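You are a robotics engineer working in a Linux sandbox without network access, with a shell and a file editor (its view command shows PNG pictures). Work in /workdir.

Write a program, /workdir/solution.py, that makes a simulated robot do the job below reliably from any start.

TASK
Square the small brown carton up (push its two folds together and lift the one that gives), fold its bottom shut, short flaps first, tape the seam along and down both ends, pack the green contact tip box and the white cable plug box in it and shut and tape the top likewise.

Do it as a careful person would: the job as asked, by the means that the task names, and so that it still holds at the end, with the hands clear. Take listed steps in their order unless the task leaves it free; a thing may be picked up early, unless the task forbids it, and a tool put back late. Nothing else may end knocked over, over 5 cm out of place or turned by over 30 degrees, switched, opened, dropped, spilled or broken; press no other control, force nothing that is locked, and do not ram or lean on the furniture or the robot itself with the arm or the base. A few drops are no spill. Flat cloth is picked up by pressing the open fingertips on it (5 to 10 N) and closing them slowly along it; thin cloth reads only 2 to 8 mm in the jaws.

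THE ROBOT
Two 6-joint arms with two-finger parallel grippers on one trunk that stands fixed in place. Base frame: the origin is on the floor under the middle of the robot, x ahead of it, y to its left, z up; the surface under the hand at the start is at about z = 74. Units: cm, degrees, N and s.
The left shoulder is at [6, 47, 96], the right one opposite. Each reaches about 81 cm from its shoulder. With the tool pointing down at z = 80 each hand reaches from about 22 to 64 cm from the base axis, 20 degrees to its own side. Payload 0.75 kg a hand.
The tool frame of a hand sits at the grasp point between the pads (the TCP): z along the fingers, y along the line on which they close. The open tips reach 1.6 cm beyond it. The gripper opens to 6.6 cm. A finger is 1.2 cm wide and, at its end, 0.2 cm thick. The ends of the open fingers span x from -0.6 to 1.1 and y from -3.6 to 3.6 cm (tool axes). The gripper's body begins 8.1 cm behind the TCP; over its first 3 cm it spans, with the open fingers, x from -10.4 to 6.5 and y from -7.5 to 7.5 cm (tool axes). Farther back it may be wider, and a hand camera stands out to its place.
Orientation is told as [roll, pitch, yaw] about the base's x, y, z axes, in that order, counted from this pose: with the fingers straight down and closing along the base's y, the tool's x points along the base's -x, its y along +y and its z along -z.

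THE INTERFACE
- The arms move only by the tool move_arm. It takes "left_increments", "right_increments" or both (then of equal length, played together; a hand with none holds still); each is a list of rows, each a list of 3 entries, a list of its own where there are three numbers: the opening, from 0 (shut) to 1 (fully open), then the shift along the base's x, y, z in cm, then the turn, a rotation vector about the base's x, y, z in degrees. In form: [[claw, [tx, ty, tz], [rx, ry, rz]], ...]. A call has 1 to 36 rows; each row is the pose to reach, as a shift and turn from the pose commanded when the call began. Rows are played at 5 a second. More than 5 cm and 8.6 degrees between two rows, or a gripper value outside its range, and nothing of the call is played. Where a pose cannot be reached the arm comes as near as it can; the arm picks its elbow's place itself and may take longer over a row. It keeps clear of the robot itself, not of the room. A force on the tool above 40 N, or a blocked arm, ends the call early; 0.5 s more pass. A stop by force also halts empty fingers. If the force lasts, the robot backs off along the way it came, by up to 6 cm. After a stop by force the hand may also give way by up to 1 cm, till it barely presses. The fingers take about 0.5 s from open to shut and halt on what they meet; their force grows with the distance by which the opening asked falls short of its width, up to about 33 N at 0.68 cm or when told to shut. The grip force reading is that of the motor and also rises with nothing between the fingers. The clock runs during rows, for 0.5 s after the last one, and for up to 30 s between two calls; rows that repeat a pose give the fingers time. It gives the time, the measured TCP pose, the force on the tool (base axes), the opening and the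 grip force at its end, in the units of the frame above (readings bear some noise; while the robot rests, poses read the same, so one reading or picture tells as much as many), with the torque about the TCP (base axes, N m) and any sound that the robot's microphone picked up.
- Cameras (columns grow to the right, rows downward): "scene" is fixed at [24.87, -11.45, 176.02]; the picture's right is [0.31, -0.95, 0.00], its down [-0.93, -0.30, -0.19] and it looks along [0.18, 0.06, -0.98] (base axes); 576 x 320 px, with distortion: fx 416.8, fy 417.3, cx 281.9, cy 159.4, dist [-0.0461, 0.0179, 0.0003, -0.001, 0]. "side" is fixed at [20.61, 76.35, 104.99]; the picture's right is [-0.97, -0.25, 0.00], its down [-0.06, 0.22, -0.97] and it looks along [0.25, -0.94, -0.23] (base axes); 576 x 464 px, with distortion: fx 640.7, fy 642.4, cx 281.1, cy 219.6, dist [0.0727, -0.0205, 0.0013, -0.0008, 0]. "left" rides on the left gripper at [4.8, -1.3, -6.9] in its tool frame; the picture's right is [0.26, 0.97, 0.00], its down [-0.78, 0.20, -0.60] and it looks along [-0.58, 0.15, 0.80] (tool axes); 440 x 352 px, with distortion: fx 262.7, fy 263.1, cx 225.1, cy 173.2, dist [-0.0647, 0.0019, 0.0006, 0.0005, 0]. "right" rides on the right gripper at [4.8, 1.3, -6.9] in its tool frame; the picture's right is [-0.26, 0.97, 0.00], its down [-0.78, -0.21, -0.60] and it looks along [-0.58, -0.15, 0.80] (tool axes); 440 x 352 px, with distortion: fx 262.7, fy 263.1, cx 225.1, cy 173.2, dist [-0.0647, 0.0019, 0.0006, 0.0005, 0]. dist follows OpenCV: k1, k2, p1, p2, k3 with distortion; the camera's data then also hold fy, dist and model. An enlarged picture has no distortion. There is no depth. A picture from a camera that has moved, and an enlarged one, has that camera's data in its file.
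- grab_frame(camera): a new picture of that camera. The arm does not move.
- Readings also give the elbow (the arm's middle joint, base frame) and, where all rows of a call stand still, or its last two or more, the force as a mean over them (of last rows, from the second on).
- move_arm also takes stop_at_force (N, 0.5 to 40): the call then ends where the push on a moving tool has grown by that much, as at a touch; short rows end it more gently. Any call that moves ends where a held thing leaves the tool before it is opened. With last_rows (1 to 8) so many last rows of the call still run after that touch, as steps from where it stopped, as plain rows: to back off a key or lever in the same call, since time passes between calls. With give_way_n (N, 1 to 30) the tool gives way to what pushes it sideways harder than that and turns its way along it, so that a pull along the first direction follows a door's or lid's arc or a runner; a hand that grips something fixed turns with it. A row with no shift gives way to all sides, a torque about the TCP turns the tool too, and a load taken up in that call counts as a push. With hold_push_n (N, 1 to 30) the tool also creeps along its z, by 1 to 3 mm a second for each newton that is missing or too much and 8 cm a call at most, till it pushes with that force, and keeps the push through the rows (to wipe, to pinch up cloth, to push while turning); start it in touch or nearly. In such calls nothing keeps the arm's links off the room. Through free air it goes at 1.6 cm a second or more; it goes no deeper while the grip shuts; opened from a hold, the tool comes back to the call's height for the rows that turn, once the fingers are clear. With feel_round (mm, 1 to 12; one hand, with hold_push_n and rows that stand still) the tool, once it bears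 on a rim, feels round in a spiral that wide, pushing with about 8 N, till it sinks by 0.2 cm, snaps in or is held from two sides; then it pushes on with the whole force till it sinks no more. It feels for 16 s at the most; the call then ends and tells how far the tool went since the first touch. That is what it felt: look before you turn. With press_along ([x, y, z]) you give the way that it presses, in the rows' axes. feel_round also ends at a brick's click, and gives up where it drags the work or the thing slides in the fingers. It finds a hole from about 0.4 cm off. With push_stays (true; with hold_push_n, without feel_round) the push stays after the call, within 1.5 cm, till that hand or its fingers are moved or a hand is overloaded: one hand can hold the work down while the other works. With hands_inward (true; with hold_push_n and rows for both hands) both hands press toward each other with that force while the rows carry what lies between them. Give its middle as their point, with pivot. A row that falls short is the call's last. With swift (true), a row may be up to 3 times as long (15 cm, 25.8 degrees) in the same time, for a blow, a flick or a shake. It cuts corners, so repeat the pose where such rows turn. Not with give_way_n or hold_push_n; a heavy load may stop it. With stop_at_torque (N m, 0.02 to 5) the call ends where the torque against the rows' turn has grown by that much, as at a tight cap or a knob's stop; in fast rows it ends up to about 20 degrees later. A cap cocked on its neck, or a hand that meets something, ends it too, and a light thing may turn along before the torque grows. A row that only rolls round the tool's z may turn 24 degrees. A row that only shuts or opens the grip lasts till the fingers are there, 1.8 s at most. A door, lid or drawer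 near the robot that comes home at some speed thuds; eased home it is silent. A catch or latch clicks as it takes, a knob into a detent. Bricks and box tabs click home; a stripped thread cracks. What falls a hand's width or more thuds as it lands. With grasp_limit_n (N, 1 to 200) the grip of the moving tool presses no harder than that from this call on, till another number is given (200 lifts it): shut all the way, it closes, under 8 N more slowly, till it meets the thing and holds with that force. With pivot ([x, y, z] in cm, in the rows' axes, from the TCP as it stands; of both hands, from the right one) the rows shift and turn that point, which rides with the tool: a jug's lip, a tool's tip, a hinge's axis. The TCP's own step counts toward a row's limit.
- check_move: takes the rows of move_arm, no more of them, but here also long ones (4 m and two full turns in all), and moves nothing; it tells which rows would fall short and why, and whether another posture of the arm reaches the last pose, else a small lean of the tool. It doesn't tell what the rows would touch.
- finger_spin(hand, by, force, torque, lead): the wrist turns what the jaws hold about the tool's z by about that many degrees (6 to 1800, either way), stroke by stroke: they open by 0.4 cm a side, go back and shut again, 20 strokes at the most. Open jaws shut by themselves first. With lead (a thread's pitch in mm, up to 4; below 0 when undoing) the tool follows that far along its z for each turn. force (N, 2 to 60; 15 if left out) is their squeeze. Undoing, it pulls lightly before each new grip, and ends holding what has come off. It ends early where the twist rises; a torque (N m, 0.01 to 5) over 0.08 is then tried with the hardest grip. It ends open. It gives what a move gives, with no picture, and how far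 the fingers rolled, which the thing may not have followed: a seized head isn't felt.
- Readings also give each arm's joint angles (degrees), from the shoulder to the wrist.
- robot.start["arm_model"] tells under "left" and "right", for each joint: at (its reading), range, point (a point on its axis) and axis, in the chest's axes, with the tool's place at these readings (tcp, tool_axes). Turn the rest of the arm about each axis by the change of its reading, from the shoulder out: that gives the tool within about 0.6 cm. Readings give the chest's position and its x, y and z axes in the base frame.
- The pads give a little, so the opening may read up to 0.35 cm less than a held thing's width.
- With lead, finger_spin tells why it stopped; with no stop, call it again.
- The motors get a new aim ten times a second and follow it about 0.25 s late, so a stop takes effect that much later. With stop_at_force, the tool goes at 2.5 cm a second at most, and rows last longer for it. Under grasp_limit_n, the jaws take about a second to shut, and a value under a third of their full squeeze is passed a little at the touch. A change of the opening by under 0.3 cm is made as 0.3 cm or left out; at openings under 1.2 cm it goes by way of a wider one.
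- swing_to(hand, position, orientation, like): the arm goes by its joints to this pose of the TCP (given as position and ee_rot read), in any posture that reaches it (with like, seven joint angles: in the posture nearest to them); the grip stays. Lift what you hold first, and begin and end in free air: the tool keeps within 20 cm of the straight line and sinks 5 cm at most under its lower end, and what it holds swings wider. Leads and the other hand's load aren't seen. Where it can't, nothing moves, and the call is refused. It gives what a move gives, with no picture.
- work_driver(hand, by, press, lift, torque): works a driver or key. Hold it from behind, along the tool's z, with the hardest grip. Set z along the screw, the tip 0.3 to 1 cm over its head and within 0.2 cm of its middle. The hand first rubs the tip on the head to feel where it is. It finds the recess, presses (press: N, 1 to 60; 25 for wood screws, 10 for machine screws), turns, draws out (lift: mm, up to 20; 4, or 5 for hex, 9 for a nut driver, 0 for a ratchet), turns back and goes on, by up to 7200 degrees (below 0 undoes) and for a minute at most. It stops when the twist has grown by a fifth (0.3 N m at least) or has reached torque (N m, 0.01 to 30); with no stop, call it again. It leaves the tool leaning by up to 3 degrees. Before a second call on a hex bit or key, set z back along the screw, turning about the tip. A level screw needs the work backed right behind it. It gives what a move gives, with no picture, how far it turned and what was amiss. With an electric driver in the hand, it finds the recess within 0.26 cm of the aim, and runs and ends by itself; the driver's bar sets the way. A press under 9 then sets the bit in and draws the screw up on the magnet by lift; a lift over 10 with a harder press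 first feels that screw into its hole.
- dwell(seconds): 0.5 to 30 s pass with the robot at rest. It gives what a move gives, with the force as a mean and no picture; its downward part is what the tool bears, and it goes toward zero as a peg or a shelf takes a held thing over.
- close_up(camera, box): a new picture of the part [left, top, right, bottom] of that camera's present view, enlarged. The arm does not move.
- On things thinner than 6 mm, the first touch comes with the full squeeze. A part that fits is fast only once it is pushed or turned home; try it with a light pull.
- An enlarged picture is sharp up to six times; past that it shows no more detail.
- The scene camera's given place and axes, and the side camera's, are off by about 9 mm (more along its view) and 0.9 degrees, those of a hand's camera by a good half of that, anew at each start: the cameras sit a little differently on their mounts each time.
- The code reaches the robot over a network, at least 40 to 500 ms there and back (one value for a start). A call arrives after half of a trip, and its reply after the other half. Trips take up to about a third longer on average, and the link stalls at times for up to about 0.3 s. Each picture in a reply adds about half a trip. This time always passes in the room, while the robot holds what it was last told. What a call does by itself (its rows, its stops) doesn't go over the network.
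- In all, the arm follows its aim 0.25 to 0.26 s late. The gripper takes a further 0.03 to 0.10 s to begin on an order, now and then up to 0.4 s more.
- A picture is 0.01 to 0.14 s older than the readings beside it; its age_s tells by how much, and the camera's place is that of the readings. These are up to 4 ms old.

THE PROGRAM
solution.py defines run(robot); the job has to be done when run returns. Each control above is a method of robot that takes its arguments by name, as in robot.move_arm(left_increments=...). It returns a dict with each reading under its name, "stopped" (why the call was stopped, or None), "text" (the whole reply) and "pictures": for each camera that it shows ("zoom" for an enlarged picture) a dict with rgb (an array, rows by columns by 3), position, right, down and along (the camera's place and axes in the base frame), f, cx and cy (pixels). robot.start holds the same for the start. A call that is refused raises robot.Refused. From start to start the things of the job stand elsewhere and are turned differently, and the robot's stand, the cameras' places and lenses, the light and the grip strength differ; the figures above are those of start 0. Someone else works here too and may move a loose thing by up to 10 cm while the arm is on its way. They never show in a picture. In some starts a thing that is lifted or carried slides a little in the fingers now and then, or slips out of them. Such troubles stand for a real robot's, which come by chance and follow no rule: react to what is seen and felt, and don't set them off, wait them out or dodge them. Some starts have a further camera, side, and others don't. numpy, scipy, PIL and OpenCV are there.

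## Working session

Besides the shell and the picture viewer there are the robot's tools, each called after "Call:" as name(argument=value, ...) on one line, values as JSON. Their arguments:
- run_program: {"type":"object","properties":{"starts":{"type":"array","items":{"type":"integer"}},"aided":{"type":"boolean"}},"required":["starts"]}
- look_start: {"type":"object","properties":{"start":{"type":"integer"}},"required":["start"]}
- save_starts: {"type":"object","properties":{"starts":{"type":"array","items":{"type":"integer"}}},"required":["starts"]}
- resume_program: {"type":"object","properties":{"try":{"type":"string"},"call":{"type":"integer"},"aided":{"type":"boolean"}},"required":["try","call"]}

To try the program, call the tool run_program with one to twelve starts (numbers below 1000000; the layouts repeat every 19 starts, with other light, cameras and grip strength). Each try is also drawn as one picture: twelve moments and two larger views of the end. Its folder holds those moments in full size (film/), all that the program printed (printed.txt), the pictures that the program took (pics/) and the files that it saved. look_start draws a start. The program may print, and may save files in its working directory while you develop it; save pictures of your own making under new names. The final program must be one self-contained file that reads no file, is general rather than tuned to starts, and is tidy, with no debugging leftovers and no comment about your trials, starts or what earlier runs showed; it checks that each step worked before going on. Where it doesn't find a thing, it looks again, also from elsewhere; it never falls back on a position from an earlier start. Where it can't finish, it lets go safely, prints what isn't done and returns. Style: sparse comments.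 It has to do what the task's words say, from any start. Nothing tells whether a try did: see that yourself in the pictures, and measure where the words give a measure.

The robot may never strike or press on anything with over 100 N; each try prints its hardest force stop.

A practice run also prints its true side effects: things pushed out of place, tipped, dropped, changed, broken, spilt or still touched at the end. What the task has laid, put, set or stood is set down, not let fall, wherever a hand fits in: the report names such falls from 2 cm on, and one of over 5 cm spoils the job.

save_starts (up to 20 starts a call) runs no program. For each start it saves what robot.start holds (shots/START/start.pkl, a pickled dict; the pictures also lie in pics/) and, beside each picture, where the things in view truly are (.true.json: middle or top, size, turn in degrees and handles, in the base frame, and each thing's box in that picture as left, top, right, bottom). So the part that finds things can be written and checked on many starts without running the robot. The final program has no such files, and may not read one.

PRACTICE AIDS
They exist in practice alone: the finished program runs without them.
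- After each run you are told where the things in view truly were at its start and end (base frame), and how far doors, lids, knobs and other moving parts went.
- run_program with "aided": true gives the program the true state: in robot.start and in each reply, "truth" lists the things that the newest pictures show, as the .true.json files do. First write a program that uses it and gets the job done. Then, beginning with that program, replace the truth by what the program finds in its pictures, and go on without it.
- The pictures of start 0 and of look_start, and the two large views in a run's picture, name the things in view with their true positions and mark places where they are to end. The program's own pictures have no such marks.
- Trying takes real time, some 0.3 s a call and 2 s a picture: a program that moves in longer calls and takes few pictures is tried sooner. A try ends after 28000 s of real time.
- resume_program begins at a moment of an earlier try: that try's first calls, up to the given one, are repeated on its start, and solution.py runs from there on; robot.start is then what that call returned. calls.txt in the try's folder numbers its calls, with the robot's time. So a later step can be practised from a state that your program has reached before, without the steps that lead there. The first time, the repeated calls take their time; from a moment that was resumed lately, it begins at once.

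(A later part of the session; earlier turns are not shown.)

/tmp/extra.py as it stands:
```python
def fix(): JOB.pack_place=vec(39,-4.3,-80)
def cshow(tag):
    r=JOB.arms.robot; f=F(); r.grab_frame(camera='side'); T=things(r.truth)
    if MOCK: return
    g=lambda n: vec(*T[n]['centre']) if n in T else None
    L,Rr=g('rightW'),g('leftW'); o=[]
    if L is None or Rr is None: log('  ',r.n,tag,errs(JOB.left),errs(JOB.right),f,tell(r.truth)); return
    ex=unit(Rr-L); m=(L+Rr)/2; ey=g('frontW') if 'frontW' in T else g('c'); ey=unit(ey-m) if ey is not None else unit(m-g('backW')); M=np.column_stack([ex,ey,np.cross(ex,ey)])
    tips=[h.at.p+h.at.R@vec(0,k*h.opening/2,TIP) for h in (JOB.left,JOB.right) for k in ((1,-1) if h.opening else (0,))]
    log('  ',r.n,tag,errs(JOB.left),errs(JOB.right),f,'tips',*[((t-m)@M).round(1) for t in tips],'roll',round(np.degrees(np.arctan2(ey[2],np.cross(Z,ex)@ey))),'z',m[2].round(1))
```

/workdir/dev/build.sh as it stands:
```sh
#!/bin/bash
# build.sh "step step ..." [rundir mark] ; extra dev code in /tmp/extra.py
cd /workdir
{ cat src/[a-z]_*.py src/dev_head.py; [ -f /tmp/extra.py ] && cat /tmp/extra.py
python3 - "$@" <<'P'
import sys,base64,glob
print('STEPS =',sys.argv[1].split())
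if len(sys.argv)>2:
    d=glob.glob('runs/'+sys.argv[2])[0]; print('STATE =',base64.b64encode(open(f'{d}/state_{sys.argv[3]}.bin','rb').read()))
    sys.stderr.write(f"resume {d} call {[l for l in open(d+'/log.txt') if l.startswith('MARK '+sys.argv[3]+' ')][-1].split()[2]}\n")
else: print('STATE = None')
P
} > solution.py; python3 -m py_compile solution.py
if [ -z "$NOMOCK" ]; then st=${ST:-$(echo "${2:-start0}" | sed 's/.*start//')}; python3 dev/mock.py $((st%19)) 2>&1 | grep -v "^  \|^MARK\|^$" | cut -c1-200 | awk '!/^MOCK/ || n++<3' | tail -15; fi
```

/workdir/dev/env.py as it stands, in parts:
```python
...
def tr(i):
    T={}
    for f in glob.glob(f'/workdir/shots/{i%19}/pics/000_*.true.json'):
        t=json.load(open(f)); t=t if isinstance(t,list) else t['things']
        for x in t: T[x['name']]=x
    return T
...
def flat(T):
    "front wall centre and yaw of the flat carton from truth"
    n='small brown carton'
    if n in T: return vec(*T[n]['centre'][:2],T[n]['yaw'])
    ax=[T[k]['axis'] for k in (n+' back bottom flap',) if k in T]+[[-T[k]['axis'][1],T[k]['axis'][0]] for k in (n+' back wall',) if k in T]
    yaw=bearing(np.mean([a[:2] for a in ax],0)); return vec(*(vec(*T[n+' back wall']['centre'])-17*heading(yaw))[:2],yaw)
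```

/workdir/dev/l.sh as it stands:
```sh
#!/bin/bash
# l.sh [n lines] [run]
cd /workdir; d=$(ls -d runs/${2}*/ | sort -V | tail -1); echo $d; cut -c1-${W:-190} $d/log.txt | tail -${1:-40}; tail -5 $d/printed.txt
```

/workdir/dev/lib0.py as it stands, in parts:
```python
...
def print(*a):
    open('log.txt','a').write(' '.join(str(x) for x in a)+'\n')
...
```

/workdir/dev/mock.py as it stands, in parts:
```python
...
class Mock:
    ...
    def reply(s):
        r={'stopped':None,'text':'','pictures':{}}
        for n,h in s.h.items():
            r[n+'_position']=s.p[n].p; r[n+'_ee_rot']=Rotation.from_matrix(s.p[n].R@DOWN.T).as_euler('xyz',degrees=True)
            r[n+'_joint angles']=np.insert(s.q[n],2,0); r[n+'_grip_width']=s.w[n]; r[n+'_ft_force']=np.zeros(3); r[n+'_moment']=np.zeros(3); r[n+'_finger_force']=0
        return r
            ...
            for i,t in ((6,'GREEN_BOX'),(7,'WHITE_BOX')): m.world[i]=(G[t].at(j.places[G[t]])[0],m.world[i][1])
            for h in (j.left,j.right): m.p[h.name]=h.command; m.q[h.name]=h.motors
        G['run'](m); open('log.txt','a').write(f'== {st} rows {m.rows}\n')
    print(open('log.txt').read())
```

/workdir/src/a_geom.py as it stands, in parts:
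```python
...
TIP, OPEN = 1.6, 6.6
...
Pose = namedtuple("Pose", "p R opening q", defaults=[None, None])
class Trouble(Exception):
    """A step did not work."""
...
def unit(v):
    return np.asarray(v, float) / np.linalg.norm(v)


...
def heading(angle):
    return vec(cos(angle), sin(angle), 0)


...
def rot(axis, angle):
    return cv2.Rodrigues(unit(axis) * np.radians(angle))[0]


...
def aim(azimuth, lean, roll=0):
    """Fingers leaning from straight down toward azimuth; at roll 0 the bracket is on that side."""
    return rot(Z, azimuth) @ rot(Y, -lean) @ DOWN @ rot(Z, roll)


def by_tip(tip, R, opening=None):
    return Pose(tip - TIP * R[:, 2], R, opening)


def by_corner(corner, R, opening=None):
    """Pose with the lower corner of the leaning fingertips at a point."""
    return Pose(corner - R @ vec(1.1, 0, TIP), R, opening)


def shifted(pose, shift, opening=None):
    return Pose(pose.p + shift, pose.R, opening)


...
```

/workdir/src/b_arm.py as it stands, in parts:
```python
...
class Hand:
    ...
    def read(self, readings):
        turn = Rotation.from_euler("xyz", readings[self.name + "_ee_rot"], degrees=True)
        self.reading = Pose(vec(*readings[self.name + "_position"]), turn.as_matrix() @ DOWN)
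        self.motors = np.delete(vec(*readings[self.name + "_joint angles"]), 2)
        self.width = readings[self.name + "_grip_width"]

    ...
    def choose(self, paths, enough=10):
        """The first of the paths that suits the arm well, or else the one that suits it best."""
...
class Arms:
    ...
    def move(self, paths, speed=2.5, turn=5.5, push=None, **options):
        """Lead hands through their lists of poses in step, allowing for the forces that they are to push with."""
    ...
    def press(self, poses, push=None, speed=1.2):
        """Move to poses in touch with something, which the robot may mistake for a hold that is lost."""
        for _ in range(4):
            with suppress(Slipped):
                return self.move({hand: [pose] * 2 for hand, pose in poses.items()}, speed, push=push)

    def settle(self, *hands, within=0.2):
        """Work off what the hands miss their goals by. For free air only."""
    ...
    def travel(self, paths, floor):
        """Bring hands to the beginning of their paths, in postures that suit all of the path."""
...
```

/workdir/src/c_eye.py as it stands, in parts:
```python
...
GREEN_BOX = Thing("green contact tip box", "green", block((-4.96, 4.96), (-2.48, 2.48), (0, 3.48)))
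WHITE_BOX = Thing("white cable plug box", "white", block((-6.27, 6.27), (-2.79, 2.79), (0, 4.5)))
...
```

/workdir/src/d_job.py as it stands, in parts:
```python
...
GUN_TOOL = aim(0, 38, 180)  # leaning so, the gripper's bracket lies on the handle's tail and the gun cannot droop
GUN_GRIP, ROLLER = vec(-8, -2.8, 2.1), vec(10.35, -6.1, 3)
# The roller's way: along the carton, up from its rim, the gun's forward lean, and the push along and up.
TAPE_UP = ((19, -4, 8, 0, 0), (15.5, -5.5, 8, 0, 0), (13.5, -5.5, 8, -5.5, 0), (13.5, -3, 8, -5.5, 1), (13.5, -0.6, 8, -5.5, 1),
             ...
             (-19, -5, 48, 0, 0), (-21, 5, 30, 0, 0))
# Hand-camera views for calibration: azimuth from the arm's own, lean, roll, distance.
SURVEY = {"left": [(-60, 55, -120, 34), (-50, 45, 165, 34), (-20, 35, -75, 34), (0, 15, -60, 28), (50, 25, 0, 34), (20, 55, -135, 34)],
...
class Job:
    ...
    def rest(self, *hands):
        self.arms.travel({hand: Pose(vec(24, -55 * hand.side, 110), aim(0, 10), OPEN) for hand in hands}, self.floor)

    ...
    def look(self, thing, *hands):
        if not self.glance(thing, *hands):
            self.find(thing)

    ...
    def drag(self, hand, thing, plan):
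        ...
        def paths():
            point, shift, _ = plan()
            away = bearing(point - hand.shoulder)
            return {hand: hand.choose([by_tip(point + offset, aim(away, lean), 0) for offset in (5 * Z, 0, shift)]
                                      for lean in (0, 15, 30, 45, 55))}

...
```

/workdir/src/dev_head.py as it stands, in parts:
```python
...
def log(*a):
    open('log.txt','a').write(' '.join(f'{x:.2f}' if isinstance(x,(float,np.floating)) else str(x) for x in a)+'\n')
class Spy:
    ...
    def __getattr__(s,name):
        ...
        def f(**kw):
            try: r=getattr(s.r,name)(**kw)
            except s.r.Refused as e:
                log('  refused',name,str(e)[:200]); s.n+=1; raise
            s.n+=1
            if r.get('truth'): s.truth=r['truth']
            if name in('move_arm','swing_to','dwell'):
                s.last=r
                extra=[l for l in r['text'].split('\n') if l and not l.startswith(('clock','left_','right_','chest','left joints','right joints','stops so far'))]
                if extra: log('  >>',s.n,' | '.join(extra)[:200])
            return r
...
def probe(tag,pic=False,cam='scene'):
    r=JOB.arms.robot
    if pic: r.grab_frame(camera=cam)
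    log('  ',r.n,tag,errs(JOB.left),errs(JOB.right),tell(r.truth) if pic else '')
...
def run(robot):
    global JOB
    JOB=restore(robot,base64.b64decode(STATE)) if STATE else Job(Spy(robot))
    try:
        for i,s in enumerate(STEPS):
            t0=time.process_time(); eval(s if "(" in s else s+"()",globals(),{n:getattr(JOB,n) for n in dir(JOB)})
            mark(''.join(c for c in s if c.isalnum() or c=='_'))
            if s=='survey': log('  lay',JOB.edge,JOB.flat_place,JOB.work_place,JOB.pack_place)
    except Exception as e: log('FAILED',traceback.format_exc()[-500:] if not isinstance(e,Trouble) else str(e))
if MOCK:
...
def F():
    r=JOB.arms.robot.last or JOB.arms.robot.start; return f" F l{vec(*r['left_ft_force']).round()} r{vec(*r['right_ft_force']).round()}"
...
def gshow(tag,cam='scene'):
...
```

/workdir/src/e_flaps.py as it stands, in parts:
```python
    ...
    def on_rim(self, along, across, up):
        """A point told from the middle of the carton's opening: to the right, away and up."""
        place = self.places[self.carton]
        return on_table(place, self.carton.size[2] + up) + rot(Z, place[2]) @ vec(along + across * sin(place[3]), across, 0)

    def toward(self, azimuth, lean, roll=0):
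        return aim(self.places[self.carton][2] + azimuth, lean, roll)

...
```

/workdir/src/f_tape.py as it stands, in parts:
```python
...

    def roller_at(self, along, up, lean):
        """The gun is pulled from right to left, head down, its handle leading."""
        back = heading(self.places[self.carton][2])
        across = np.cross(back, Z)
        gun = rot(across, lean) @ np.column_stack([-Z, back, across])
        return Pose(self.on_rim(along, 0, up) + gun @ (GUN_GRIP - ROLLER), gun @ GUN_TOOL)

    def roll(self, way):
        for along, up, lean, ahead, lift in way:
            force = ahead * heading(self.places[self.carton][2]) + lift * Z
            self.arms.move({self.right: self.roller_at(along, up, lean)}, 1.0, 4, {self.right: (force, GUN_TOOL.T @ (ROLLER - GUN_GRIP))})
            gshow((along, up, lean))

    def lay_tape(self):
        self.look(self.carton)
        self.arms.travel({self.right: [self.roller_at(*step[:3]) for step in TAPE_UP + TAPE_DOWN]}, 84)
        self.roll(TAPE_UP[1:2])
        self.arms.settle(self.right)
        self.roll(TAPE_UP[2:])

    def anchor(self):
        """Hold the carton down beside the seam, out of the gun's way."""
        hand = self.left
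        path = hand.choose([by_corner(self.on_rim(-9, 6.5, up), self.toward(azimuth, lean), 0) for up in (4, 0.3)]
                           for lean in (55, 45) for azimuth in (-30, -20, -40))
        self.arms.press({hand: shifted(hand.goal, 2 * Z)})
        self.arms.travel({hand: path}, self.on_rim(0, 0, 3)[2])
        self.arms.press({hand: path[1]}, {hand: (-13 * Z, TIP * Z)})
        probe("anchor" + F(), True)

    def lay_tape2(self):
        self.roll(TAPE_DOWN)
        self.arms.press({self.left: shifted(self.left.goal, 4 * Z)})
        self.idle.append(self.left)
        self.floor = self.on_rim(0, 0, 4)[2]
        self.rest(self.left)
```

View /workdir/m1.png

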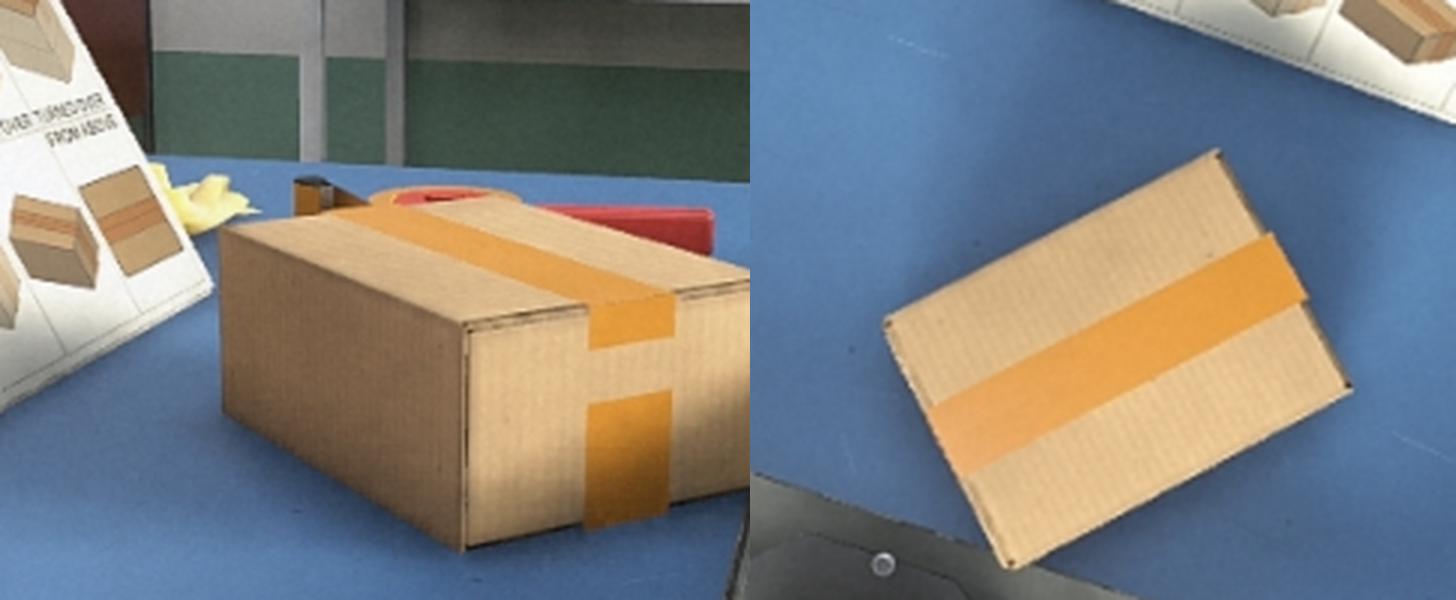

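```bash
cd /workdir; python3 - <<'P'
s=open('src/d_job.py').read()
a=s.index("# The roller's way"); b=s.index('# Hand-camera views')
s=s[:a]+'''# The roller's way: along the carton, up from its rim, and the gun's forward lean.
TO_WALL = ((19, -4, 8), (15.5, -5.2, 8))
UP_WALL = ((13.5, -5.2, 8), (13.5, -3.6, 8), (13.5, -2, 8))
OVER_EDGE = ((13.5, -0.6, 8), (13.9, 2.3, 10), (11.4, 2.5, 14))
RIGHT_HALF = ((11.2, 1.6, 15), (9.2, 1.6, 16), (7.4, 1.6, 17), (5.6, 1.6, 17), (3.8, 1.6, 18))
LEFT_HALF = ((1.8, 1.6, 18), (-0.2, 1.6, 18), (-2.2, 1.6, 19), (-4.2, 1.6, 22), (-6.2, 1.6, 30), (-8.2, 1.6, 38), (-10.2, 1.6, 48))
ROUND_EDGE = ((-11.6, 1.4, 56), (-14.2, 1, 56), (-14.2, -1, 56))
DOWN_WALL = ((-13.5, -1, 56), (-13.5, -2.4, 56), (-13.5, -3.8, 56), (-13.5, -5.2, 56))
CUT = ((-19, -4.5, 48), (-21, 5, 30))
'''+s[b:]
open('src/d_job.py','w').write(s)
s=open('src/f_tape.py').read()
a=s.index('    def roller_at')
s=s[:a]+'''    def roller_at(self, along, up, lean):
        """The gun is pulled from right to left, head down, its handle leading."""
        back = heading(self.places[self.carton][2])
        across = np.cross(back, Z)
        gun = rot(across, lean) @ np.column_stack([-Z, back, across])
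        return Pose(self.on_rim(along, self.tape_offset, up) + gun @ (GUN_GRIP - ROLLER), gun @ GUN_TOOL)

    def lead_roller(self, way):
        self.arms.move({self.right: [self.roller_at(*step) for step in way]}, 1.0, 4)
        gshow(way[-1])

    def roll(self, way, along, up):
        """Roll tape on with a push along and up, and go deeper wherever none is heard coming off the roll."""
        force, deeper = along * heading(self.places[self.carton][2]) + up * Z, 0
        for step in way:
            while True:
                heard = len(self.arms.heard)
                self.arms.move({self.right: [shifted(self.roller_at(*step), deeper * unit(force))] * 2}, 1.0, 4,
                               {self.right: (force, GUN_TOOL.T @ (ROLLER - GUN_GRIP))})
                gshow((step, deeper))
                if "rip" in self.arms.heard[heard:]:
                    break
                deeper += 0.4
                if deeper > 1.7:
                    raise Trouble("the tape does not take")

    def anchor(self):
        """Hold the carton down beside the seam, out of the gun's way."""
        hand = self.left
        path = hand.choose([by_corner(self.on_rim(-9, 6.5, up), self.toward(azimuth, lean), 0) for up in (4, 0.3)]
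                           for lean in (55, 45) for azimuth in (-50, -42, -58))
        self.arms.press({hand: shifted(hand.goal, 2 * Z)})
        self.arms.travel({hand: path}, self.on_rim(0, 0, 3)[2])
        self.arms.press({hand: path[1]}, {hand: (-13 * Z, TIP * Z)})
        probe("anchor" + F(), True)

    def lay_tape(self):
        self.look(self.carton)
        self.tape_offset = -0.6
        whole = TO_WALL + UP_WALL + OVER_EDGE + RIGHT_HALF + LEFT_HALF + ROUND_EDGE + DOWN_WALL + CUT
        self.arms.travel({self.right: [self.roller_at(*step) for step in whole]}, 84)
        self.lead_roller(TO_WALL)
        self.arms.settle(self.right)
        self.roll(UP_WALL, -6, 1)
        self.lead_roller(OVER_EDGE)
        self.roll(RIGHT_HALF, -2, -7)
        self.anchor()
        self.roll(LEFT_HALF, -2, -7)
        self.lead_roller(ROUND_EDGE)
        self.roll(DOWN_WALL, 6, -1)
        self.lead_roller(CUT)
        self.arms.press({self.left: shifted(self.left.goal, 4 * Z)})
        self.idle.append(self.left)
        self.floor = self.on_rim(0, 0, 4)[2]
        self.rest(self.left)
'''
open('src/f_tape.py','w').write(s)
P
sed -i "s/r={'stopped':None,'text':''/r={'stopped':None,'text':'heard: rip' if s.gun else ''/" dev/mock.py
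sed -i "s/if extra: log/if extra and not MOCK: log/" src/dev_head.py
python3 - <<'P'
s=open('/workdir/dev/mock.py').read()
s=s.replace("            for h in (j.left,j.right): m.p[h.name]=h.command; m.q[h.name]=h.motors","            for h in (j.left,j.right): m.p[h.name]=h.command; m.q[h.name]=h.motors\n            m.gun=j.right.load is not None")
open('/workdir/dev/mock.py','w').write(s)
P
dev/build.sh "lay_tape put_gun_back" 087_start0 take_gun
```

```text
== 0 rows 418resume runs/087_start0 call 502
```

Call:
resume_program(try="087_start0", call=502, aided=true)

```text
start 0: the program ran to its end; ended at 971 s after 84 calls; force stops 0; side effects: none; picture: runs/088_start0/film.png
truly, at the start (base frame, cm): small brown carton middle [46.1, -7.1, 74.2], turned -90.0 degrees; green contact tip box middle [40.8, 17.8, 75.7], turned 77.0 degrees; small brown carton inside top [41.7, -7.1, 82.8], turned -90.0 degrees; white cable plug box middle [56.5, 21.0, 76.2], turned -20.0 degrees; small brown carton left bottom flap middle [37.1, -3.7, 74.9], turned to 0.0 degrees (shut 90.0, open 0.0); small brown carton left wall middle [46.1, -3.6, 74.9], turned to 2.0 degrees (shut 90.0, open 0.0); small brown carton front bottom flap middle [36.8, -7.2, 74.2], turned to 0.0 degrees (shut 90.0, open 0.0); small brown carton back bottom flap middle [36.9, -24.2, 75.2], turned to 0.0 degrees (shut 90.0, open 0.0); small brown carton left top flap middle [55.1, -3.5, 74.9], turned to 0.0 degrees (shut 90.0, open 0.0); folded orange t-shirt middle [51.0, 46.6, 76.9], turned -89.0 degrees; folded orange t-shirt middle [51.6, 45.8, 74.9], turned -91.0 degrees; small brown carton back wall middle [46.3, -24.1, 75.2], turned to 178.0 degrees (shut 90.0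, open 0.0); small brown carton front top flap middle [55.5, -7.1, 74.2], turned to 0.0 degrees (shut 90.0, open 0.0)
truly, at the end (base frame, cm): small brown carton middle [33.8, -21.5, 79.2], turned 135.0 degrees; red tape gun middle [47.4, -54.9, 76.9], turned 8.0 degrees; folded orange t-shirt middle [51.0, 46.6, 76.9], turned -89.0 degrees
truly, parts that move: small brown carton left bottom flap turns from 90 (shut) to 0 (open) degrees: 0 at the start, 0 to 89.7 on the way, 89.7 at the end; small brown carton left wall turns from 90 (shut) to 0 (open) degrees: 2 at the start, 2 to 89.9 on the way, 89.9 at the end; small brown carton front bottom flap turns from 90 (shut) to 0 (open) degrees: 0 at the start, 0 to 90 on the way, 90 at the end; small brown carton back bottom flap turns from 90 (shut) to 0 (open) degrees: 0 at the start, 0 to 90 on the way, 90 at the end; small brown carton left top flap turns from 90 (shut) to 0 (open) degrees: 0 at the start, 0 to 119 on the way, 90 at the end; small brown carton back wall turns from 90 (shut) to 0 (open) degrees: 178 at the start, 90.1 to 178 on the way, 90.1 at the end; small brown carton front top flap turns from 90 (shut) to 0 (open) degrees: 0 at the start, -1.4 to 90.3 on the way, 90.2 at the end; small brown carton right top flap turns from 90 (shut) to 0 (open) degrees: 62.5 at the start, 62.4 to 97.5 on the way, 90 at the end
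```

```bash
cd /workdir; W=150 dev/l.sh 70 | sed 's/ c \[.*//' | awk '/>>/{h=$4" "$5; next}{print $0, h; h=""}'
```

```text
runs/088_start0/ 
  see 503 carto 1 [ 39.8 -15.5 -45.3   0.2  90.   90.   90. ] [-0.3 -0.3 -0.3] 
   507 (15.5, -5.2, 8) roller [15.1  0.5 -5.8] dev [-1.  4. -0.] e [ 0.1  0.  -0.5] w 2.17 
   510 ((13.5, -5.2, 8), 0) roller [13.5  0.3 -5.4] dev [-1.  4.  0.] e [-0.3  0.1 -0.1] w 2.20 rip 
   512 ((13.5, -3.6, 8), 0) roller [13.6  0.8 -3.7] dev [-1.  5.  2.] e [-0.3  0.3  0.1] w 2.20 snap, rip
   514 ((13.5, -2, 8), 0) roller [13.7  0.7 -2. ] dev [-1.  5.  2.] e [-0.3  0.3  0.3] w 2.20 
   516 ((13.5, -2, 8), 0.4) roller [13.8  0.6 -1.9] dev [-1.  5.  2.] e [-0.1 -0.1  0.2] w 2.20 
   518 ((13.5, -2, 8), 0.8) roller [13.7  0.6 -1.9] dev [-1.  5.  2.] e [-0.1 -0.1  0.2] w 2.20 
   520 ((13.5, -2, 8), 1.2000000000000002) roller [13.7  0.6 -1.9] dev [-1.  5.  3.] e [-0.  -0.1  0.2] w 2.23 
   522 ((13.5, -2, 8), 1.6) roller [13.5  0.6 -1.8] dev [-1.  5.  4.] e [ 0.  -0.3  0.1] w 2.26 rip 
   524 (11.4, 2.5, 14) roller [11.5  1.   2.4] dev [-1.  5.  1.] e [-0.1 -0.1  0.1] w 2.17 
   526 ((11.2, 1.6, 15), 0) roller [10.9  0.5  1.4] dev [-1.  4.  0.] e [-0.3  0.1  0.1] w 2.17 rip 
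   528 ((9.2, 1.6, 16), 0) roller [9.3 0.3 1.3] dev [-1.  4.  0.] e [-0.2 -0.  -0. ] w 2.17 rip 
   530 ((7.4, 1.6, 17), 0) roller [7.5 0.2 1.4] dev [-2.  4.  0.] e [-0.2 -0.1 -0. ] w 2.17 rip 
   532 ((5.6, 1.6, 17), 0) roller [5.8 0.1 1.4] dev [-1.  4. -0.] e [-0.2 -0.2  0. ] w 2.17 rip 
   534 ((3.8, 1.6, 18), 0) roller [4.  0.  1.3] dev [-1.  4.  0.] e [-0.2 -0.2  0. ] w 2.17 rip 
   539 anchor F l[-1.  1. 28.] r[2. 2. 6.] l[-0.12  0.39 -0.76] r[-0.36 -0.19 -0.02] W89.9 backB:90 backT:90 c:[33.8, -21.5, 79.2] y135.0 t90 frontB:9 
   541 ((1.8, 1.6, 18), 0) roller [2.1 0.4 1.4] dev [-1.  4.  0.] e [-0.1  0.1 -0.1] w 2.17 rip 
   543 ((-0.2, 1.6, 18), 0) roller [-0.2  0.3  1.3] dev [-1.  4. -0.] e [-0.1  0.  -0. ] w 2.17 rip 
   545 ((-2.2, 1.6, 19), 0) roller [-2.   0.3  1.4] dev [-1.  4.  1.] e [-0.1  0.1 -0.1] w 2.17 rip 
   547 ((-4.2, 1.6, 22), 0) roller [-4.1  0.4  1.4] dev [-2.  4.  0.] e [-0.1  0.1 -0.1] w 2.17 rip 
   549 ((-6.2, 1.6, 30), 0) roller [-6.2  0.4  1.3] dev [-1.  4. -0.] e [-0.3  0.2 -0.2] w 2.17 rip 
   551 ((-8.2, 1.6, 38), 0) roller [-8.3  0.4  1.4] dev [-0.  4.  0.] e [-0.3  0.2 -0.2] w 2.17 rip 
   553 ((-10.2, 1.6, 48), 0) roller [-10.5   0.3   1.3] dev [-1.  4. -0.] e [-0.4  0.3 -0.2] w 2.17 rip 
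   555 (-14.2, -1, 56) roller [-14.6   0.5  -0.7] dev [-1.  4. -0.] e [-0.2  0.1  0.5] w 2.17 
   557 ((-13.5, -1, 56), 0) roller [-13.8   0.2  -2. ] dev [ 0.  3. -2.] e [ 0.1 -0.1 -0.4] w 2.20 rip 
   559 ((-13.5, -2.4, 56), 0) roller [-13.7   0.   -2.9] dev [ 0.  3. -2.] e [ 0.2 -0.2  0. ] w 2.20 
   561 ((-13.5, -2.4, 56), 0.4) roller [-13.7   0.   -3.6] dev [ 0.  3. -3.] e [ 0.  -0.1 -0.3] w 2.23 
   563 ((-13.5, -2.4, 56), 0.8) roller [-13.7   0.   -4. ] dev [ 1.  2. -4.] e [-0.  -0.  -0.4] w 2.26 rip 
   565 ((-13.5, -3.8, 56), 0.8) roller [-13.7   0.1  -4.9] dev [ 2.  2. -4.] e [-0.  0.  0.] w 2.26 
   567 ((-13.5, -3.8, 56), 1.2000000000000002) roller [-13.6   0.   -5.5] dev [ 2.  2. -4.] e [-0.2  0.1 -0.3] w 2.26 snap, rip
   569 ((-13.5, -5.2, 56), 1.2000000000000002) roller [-13.7   0.1  -6.7] dev [ 1.  2. -5.] e [-0.   0.1  0.1] w 2.29 rip 
   571 (-21, 5, 30) roller [-22.4  -0.2   4.5] dev [-0.  1. -4.] e [0.2 0.1 0.2] w 2.29 snap 
MARK lay_tape 575 
   585 taped l[-0.48 -0.2  -0.06] r[-0.26  0.14  0.22] c:[33.8, -21.5, 79.2] y135.0 t90 
   586 taped l[-0.48 -0.2  -0.06] r[-0.26  0.14  0.22] c:[33.8, -21.5, 79.2] y135.0 t90 
MARK put_gun_back 586 
```

```bash
cd /workdir; python3 - <<'P'
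s=open('src/d_job.py').read()
a=s.index("TO_WALL ="); b=s.index('# Hand-camera views')
s=s[:a]+'''TO_WALL = ((19, -4, 8), (15.5, -4.5, 8))
UP_WALL = ((13.5, -4.5, 8), (13.5, -2.7, 8), (13.5, -0.9, 8))
OVER_EDGE = ((13.9, 2.3, 10), (11.2, 2.5, 14))
RIGHT_HALF = tuple((along, 1.6, 16) for along in range(11, 2, -2))
LEFT_HALF = tuple((along, 1.6, max(18, 5 - 4.3 * along)) for along in range(1, -12, -2))
ROUND_EDGE = ((-14.2, 1.4, 56), (-14.2, -0.6, 56))
DOWN_WALL = ((-13.5, -0.6, 56), (-13.5, -2.3, 56), (-13.5, -4.1, 56))
CUT = ((-19, -3.5, 48), (-21, 5, 30))
'''+s[b:]
s=s.replace('''[by_tip(point + offset, aim(away, lean), 0) for offset in (5 * Z, 0, shift)]
                                      for lean in (0, 15, 30, 45, 55))}''','''[by_tip(point + offset, aim(away, *slant), 0) for offset in (5 * Z, 0, shift)]
                                      for slant in ((0, 0), (10, 0), (20, 90), (27, 90)))}''')
open('src/d_job.py','w').write(s)
s=open('src/f_tape.py').read()
a=s.index('    def roll(self'); b=s.index('    def anchor')
s=s[:a]+'''    def roll(self, way, along, up):
        """Roll tape on with a push along and up. It is heard coming off the roll; if not, go on a little, then deeper."""
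        force = along * heading(self.places[self.carton][2]) + up * Z
        push = {self.right: (force, GUN_TOOL.T @ (ROLLER - GUN_GRIP))}
        ahead = deeper = 0
        for last, step in zip(way[:1] + way, way):
            while True:
                heard = len(self.arms.heard)
                pose = self.roller_at(*(step + ahead * np.subtract(step, last)))
                self.arms.move({self.right: [shifted(pose, deeper * unit(force))] * 2}, 1.0, 4, push)
                gshow((step, ahead, round(deeper, 1)))
                if "rip" in self.arms.heard[heard:]:
                    break
                if step != last and not ahead:
                    ahead = 0.4
                elif deeper < 1.5:
                    deeper += 0.4
                else:
                    raise Trouble("the tape does not take")

'''+s[b:]
open('src/f_tape.py','w').write(s)
P
dev/build.sh "survey clear_boxes" >/dev/null; time python3 dev/mock.py $(seq 0 18) | grep -v "^  see\|^MARK\|^$\|  cal True" | cut -c1-150
```

```text
  lay 10.00 [ 42.    -6.27 -90.  ] [ 39. -15. -68.] [ 39.    -3.11 -80.  ]
== 0 rows 607
  lay 10.00 [ 42.    -6.24 -90.  ] [ 39. -15. -68.] [ 39.    -3.13 -80.  ]
FAILED the left hand cannot reach its work
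== 1 rows 544
  lay 10.00 [ 42.   -13.23 -90.  ] [ 39. -15. -68.] [ 39.    -3.11 -80.  ]
   49 drag l[-0.64  0.31 -0.65] r[ 0.3   0.09 -0.32] 
FAILED cannot find the white cable plug box
== 2 rows 570
  lay 10.00 [ 42.    -6.25 -90.  ] [ 39. -15. -68.] [ 39.    -3.11 -80.  ]
FAILED the left hand cannot reach its work
== 3 rows 493
  lay 10.00 [ 42.    -6.28 -90.  ] [ 39. -15. -68.] [ 39.    -3.11 -80.  ]
FAILED the left hand cannot reach its work
== 4 rows 517
  lay 10.00 [ 42.    -6.27 -90.  ] [ 39. -15. -68.] [ 39.    -3.11 -80.  ]
== 5 rows 623
  lay 10.00 [ 42.    -6.28 -90.  ] [ 39. -15. -68.] [ 39.    -3.11 -80.  ]
== 6 rows 585
  lay 10.00 [ 42.     0.96 -90.  ] [ 39. -15. -68.] [ 39.    -3.12 -80.  ]
== 7 rows 632
  lay 10.00 [ 42.    -9.03 -90.  ] [ 39. -15. -68.] [ 39.    -3.11 -80.  ]
   61 drag l[-0.39  0.69 -0.63] r[ 0.3   0.09 -0.32] 
FAILED cannot find the white cable plug box
== 8 rows 663
  lay 10.00 [ 42.    -6.23 -90.  ] [ 39. -15. -68.] [ 39.    -3.11 -80.  ]
== 9 rows 635
  lay 10.00 [ 42.    -6.26 -90.  ] [ 39. -15. -68.] [ 39.    -3.13 -80.  ]
MOCK left bad pose [ 26.45  62.23 111.22] q [ -21.03  -34.89  116.13  159.31  -77.19 -179.04]
MOCK left bad pose [ 25.85  61.16 110.88] q [ -22.39  -35.3   115.71  163.63  -79.83 -184.01]
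MOCK left bad pose [ 25.32  60.01 110.65] q [ -23.75  -35.71  115.3   167.94  -82.47 -188.97]
MOCK left bad pose [ 24.86  58.79 110.55] q [ -25.11  -36.12  114.88  172.25  -85.12 -193.94]
MOCK left bad pose [ 24.46  57.51 110.57] q [ -26.48  -36.53  114.46  176.57  -87.76 -198.9 ]
MOCK left bad pose [ 24.11  56.2  110.72] q [ -27.84  -36.94  114.04  180.88  -90.41 -203.87]
MOCK left bad pose [ 23.8   54.86 110.99] q [ -29.2   -37.35  113.63  185.19  -93.05 -208.83]
MOCK left bad pose [ 23.8   54.86 110.99] q [ -29.2   -37.35  113.63  185.19  -93.05 -208.83]
MOCK left bad pose [ 23.8   54.86 110.99] q [ -29.2   -37.35  113.63  185.19  -93.05 -208.83]
MOCK left bad pose [ 23.8   54.86 110.99] q [ -29.2   -37.35  113.63  185.19  -93.05 -208.83]
  !! posture 70 left [-28.91 -36.04 114.61   4.82  92.64 -28.31] [ -29.2   -37.35  113.63  185.19  -93.05 -208.83]
== 10 rows 648
  lay 10.00 [ 42.    -6.27 -90.  ] [ 39. -15. -68.] [ 39.    -3.12 -80.  ]
== 11 rows 602
  lay 10.00 [ 42.    -6.23 -90.  ] [ 39. -15. -68.] [ 39.   -3.1 -80. ]
FAILED the left hand cannot reach its work
== 12 rows 539
  lay 10.00 [ 42.   -14.79 -90.  ] [ 39. -15. -68.] [ 39.    -3.11 -80.  ]
FAILED the left hand cannot reach its work
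== 13 rows 538
  lay 10.00 [ 42.   -12.09 -90.  ] [ 39. -15. -68.] [ 39.    -3.13 -80.  ]
   60 drag l[-0.51  0.65 -0.82] r[ 0.3   0.09 -0.32] 
FAILED cannot find the white cable plug box
== 14 rows 693
  lay 10.00 [ 42.    -6.28 -90.  ] [ 39. -15. -68.] [ 39.   -3.1 -80. ]
   59 drag l[-0.4   0.71 -0.86] r[ 0.3   0.09 -0.32] 
FAILED cannot find the white cable plug box
== 15 rows 639
  lay 10.00 [ 42.    -6.27 -90.  ] [ 39. -15. -68.] [ 39.   -3.1 -80. ]
FAILED the left hand cannot reach its work
== 16 rows 463
  lay 10.00 [ 42.    -9.46 -90.  ] [ 39. -15. -68.] [ 39.    -3.13 -80.  ]
   60 drag l[-0.45  0.7  -0.83] r[ 0.3   0.09 -0.32] 
FAILED cannot find the white cable plug box
== 17 rows 666
  lay 10.00 [ 42.    -6.24 -90.  ] [ 39. -15. -68.] [ 39.    -3.12 -80.  ]
FAILED the left hand cannot reach its work
== 18 rows 542
real	2m19.532s
user	3m1.099s
sys	0m2.519s
```

```bash
cd /workdir; cat dev/env.py; python3 - <<'P'
exec(open('dev/env.py').read())
E=[27,38,25,36,25,32,27,26,28,33,26,18,27,25,34,26,20,31,27]
for s in range(19):
    T=tr(s); o=[]
    for n in (GREEN_BOX.name,WHITE_BOX.name):
        c=T[n]['centre']; o.append(f"{n[:5]} ({c[0]:.0f},{c[1]:.0f}) yaw {T[n]['yaw']:4.0f} dL {np.hypot(c[0]-6,c[1]-47):.0f} dR {np.hypot(c[0]-6,c[1]+47):.0f}")
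    f=flat(T); m=f[:2]+8.6*heading(f[2])[:2]
    g=T.get('red tape gun'); 
    print(s,E[s],*o,'flatmid',m.round(),round(f[2]),'dR',round(np.hypot(m[0]-6,m[1]+47)),'gun',g and (np.round(g['centre'][:2]),g['yaw']))
P
```

```text
import glob,json,pickle,re,sys
exec(''.join(open(_f).read() for _f in sorted(glob.glob('/workdir/src/[a-z]_*.py'))))
from PIL import Image
np.set_printoptions(precision=2, suppress=True, linewidth=200)
def load(f):
    p=json.load(open(f.replace('.png','.json')))
    p={k:(np.array(v) if isinstance(v,list) else v) for k,v in p.items()}
    p['rgb']=np.array(Image.open(f).convert('RGB')); return p
def tr(i):
    T={}
    for f in glob.glob(f'/workdir/shots/{i%19}/pics/000_*.true.json'):
        t=json.load(open(f)); t=t if isinstance(t,list) else t['things']
        for x in t: T[x['name']]=x
    return T
def draw(view,solids,col=(255,255,0),im=None):
    im=view.rgb.copy() if im is None else im
    for c in solids: cv2.polylines(im,[cv2.convexHull((view.project(c)*16).astype(np.int32))],True,col,1,cv2.LINE_AA,4)
    return im
def sheet(ims,cols,f='/workdir/m1.png',s=1):
    ims=[cv2.resize(i,None,fx=s,fy=s,interpolation=cv2.INTER_AREA) for i in ims]
    h=max(i.shape[0] for i in ims); w=max(i.shape[1] for i in ims); W=np.zeros((h*((len(ims)+cols-1)//cols),w*cols,3),np.uint8)
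    for k,i in enumerate(ims): W[k//cols*h:k//cols*h+i.shape[0],k%cols*w:k%cols*w+i.shape[1]]=i
    cv2.imwrite(f,W[...,::-1])
S0=pickle.load(open('/workdir/shots/0/start.pkl','rb')); HL,HR=Hand('left',S0),Hand('right',S0)
def flat(T):
    "front wall centre and yaw of the flat carton from truth"
    n='small brown carton'
    if n in T: return vec(*T[n]['centre'][:2],T[n]['yaw'])
    ax=[T[k]['axis'] for k in (n+' back bottom flap',) if k in T]+[[-T[k]['axis'][1],T[k]['axis'][0]] for k in (n+' back wall',) if k in T]
    yaw=bearing(np.mean([a[:2] for a in ax],0)); return vec(*(vec(*T[n+' back wall']['centre'])-17*heading(yaw))[:2],yaw)
0 27 green (41,18) yaw   77 dL 45 dR 74 white (56,21) yaw  -20 dL 57 dR 85 flatmid [ 46. -16.] -90 dR 51 gun None
1 38 green (47,14) yaw   57 dL 53 dR 73 white (58,14) yaw   93 dL 62 dR 80 flatmid [ 51. -17.] -72 dR 54 gun None
2 25 green (37,11) yaw  149 dL 47 dR 66 white (56,13) yaw   59 dL 61 dR 79 flatmid [ 45. -35.] -94 dR 41 gun (array([ 48., -61.]), -24.0)
3 36 green (49,16) yaw  107 dL 53 dR 76 white (63,6) yaw  -92 dL 70 dR 78 flatmid [ 54. -25.] -91 dR 52 gun None
4 25 green (38,10) yaw  139 dL 49 dR 65 white (55,1) yaw  -30 dL 67 dR 69 flatmid [ 41. -35.] -103 dR 37 gun None
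5 32 green (41,16) yaw  108 dL 47 dR 72 white (56,9) yaw  -78 dL 62 dR 75 flatmid [ 51. -25.] -90 dR 50 gun None
6 27 green (39,16) yaw  153 dL 45 dR 71 white (54,17) yaw -166 dL 57 dR 80 flatmid [ 50. -25.] -105 dR 50 gun None
7 26 green (43,25) yaw    3 dL 43 dR 81 white (55,14) yaw  111 dL 60 dR 78 flatmid [ 45. -21.] -75 dR 47 gun (array([ 53., -48.]), 10.0)
8 28 green (38,17) yaw  162 dL 44 dR 72 white (54,12) yaw   53 dL 60 dR 76 flatmid [ 49. -25.] -89 dR 48 gun (array([ 46., -58.]), 9.0)
9 33 green (40,10) yaw   66 dL 50 dR 67 white (58,18) yaw  133 dL 60 dR 84 flatmid [ 49. -22.] -78 dR 50 gun None
10 26 green (37,8) yaw   41 dL 49 dR 63 white (56,5) yaw  -23 dL 65 dR 72 flatmid [ 48. -24.] -103 dR 48 gun None
11 18 green (37,22) yaw  102 dL 40 dR 75 white (49,14) yaw -141 dL 54 dR 75 flatmid [ 37. -16.] -84 dR 44 gun None
12 27 green (36,9) yaw  115 dL 48 dR 64 white (51,10) yaw -111 dL 58 dR 73 flatmid [ 42. -30.] -73 dR 40 gun None
13 25 green (37,-3) yaw -113 dL 59 dR 54 white (55,2) yaw  -81 dL 66 dR 70 flatmid [ 51. -39.] -82 dR 45 gun (array([ 48., -68.]), -7.0)
14 34 green (44,16) yaw -127 dL 49 dR 74 white (59,11) yaw   82 dL 64 dR 79 flatmid [ 51. -27.] -81 dR 49 gun (array([ 51., -62.]), 18.0)
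15 26 green (42,11) yaw  -32 dL 51 dR 69 white (57,6) yaw -138 dL 65 dR 73 flatmid [ 46. -35.] -90 dR 42 gun None
16 20 green (31,4) yaw -165 dL 49 dR 57 white (48,4) yaw -125 dL 60 dR 66 flatmid [ 35. -31.] -85 dR 33 gun None
17 31 green (43,17) yaw -147 dL 48 dR 73 white (57,8) yaw   55 dL 64 dR 75 flatmid [ 51. -31.] -84 dR 48 gun (array([ 52., -57.]), -10.0)
18 27 green (39,6) yaw   23 dL 53 dR 63 white (55,14) yaw -105 dL 59 dR 79 flatmid [ 44. -31.] -98 dR 42 gun None
```

```bash
cd /workdir; sed -i "s/log('FAILED',traceback.format_exc()\[-500:\] if not isinstance(e,Trouble) else str(e))/log('FAILED',traceback.format_exc()[-500:] if not isinstance(e,Trouble) else str(e)+' @ '+'>'.join(f.name for f in traceback.extract_tb(e.__traceback__)[2:]))/" src/dev_head.py; cat >> /tmp/extra.py <<'P'
_rf=Job.room_for
def _rf2(self,box):
    r=_rf(self,box); log('  room',box.name[:5],self.places[box].round(),r.round()); return r
Job.room_for=_rf2
P
dev/build.sh "survey clear_boxes" >/dev/null; time python3 dev/mock.py 1 3 4 12 13 16 18 | grep -v "^  see\|^MARK\|^$\|  cal True\|  lay" | cut -c1-150
```

```text
  room white [ 58.  14. -87.] [33. 20. 45.]
  room white [ 58.  14. -87.] [33. 20. 45.]
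  room green [47. 14. 57.] [22. 13. 57.]
  room green [47. 14. 57.] [22. 13. 57.]
FAILED the left hand cannot reach its work @ clear_boxes>choose
== 1 rows 544
  room green [ 49.  16. -73.] [ 39.  26. -73.]
  room green [ 49.  16. -73.] [ 39.  26. -73.]
  room white [ 63.   6. -92.] [ 32.  20. -90.]
FAILED the left hand cannot reach its work @ clear_boxes>pick_box>drag>approach>paths>choose
== 3 rows 493
  room green [ 38.  10. -41.] [ 32.  18. -41.]
  room green [ 38.  10. -41.] [ 32.  18. -41.]
  room white [ 55.   1. -30.] [ 37.  26. -30.]
  room white [ 55.   1. -30.] [ 37.  26. -30.]
FAILED the left hand cannot reach its work @ clear_boxes>choose
== 4 rows 517
  room white [51. 10. 69.] [36. 24. 69.]
  room white [51. 10. 69.] [36. 24. 69.]
  room green [ 36.   9. -65.] [ 26.  18. -65.]
  room green [ 36.   9. -65.] [ 26.  18. -65.]
FAILED the left hand cannot reach its work @ clear_boxes>choose
== 12 rows 539
  room white [ 55.   2. -81.] [ 39.  18. -81.]
  room white [ 55.   2. -81.] [ 39.  18. -81.]
  room green [37. -3. 67.] [22. -0. 67.]
  room green [37. -3. 67.] [22. -0. 67.]
FAILED the left hand cannot reach its work @ clear_boxes>choose
== 13 rows 538
  room green [31.  4. 15.] [21.  6. 15.]
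  room green [31.  4. 15.] [21.  6. 15.]
FAILED the left hand cannot reach its work @ clear_boxes>choose
== 16 rows 463
  room white [55. 14. 75.] [33. 20. 75.]
  room white [55. 14. 75.] [33. 20. 75.]
  room green [39.  6. 23.] [21.  6. 23.]
  room green [39.  6. 23.] [21.  6. 23.]
FAILED the left hand cannot reach its work @ clear_boxes>choose
== 18 rows 542
real	0m46.740s
user	1m3.659s
sys	0m0.682s
```

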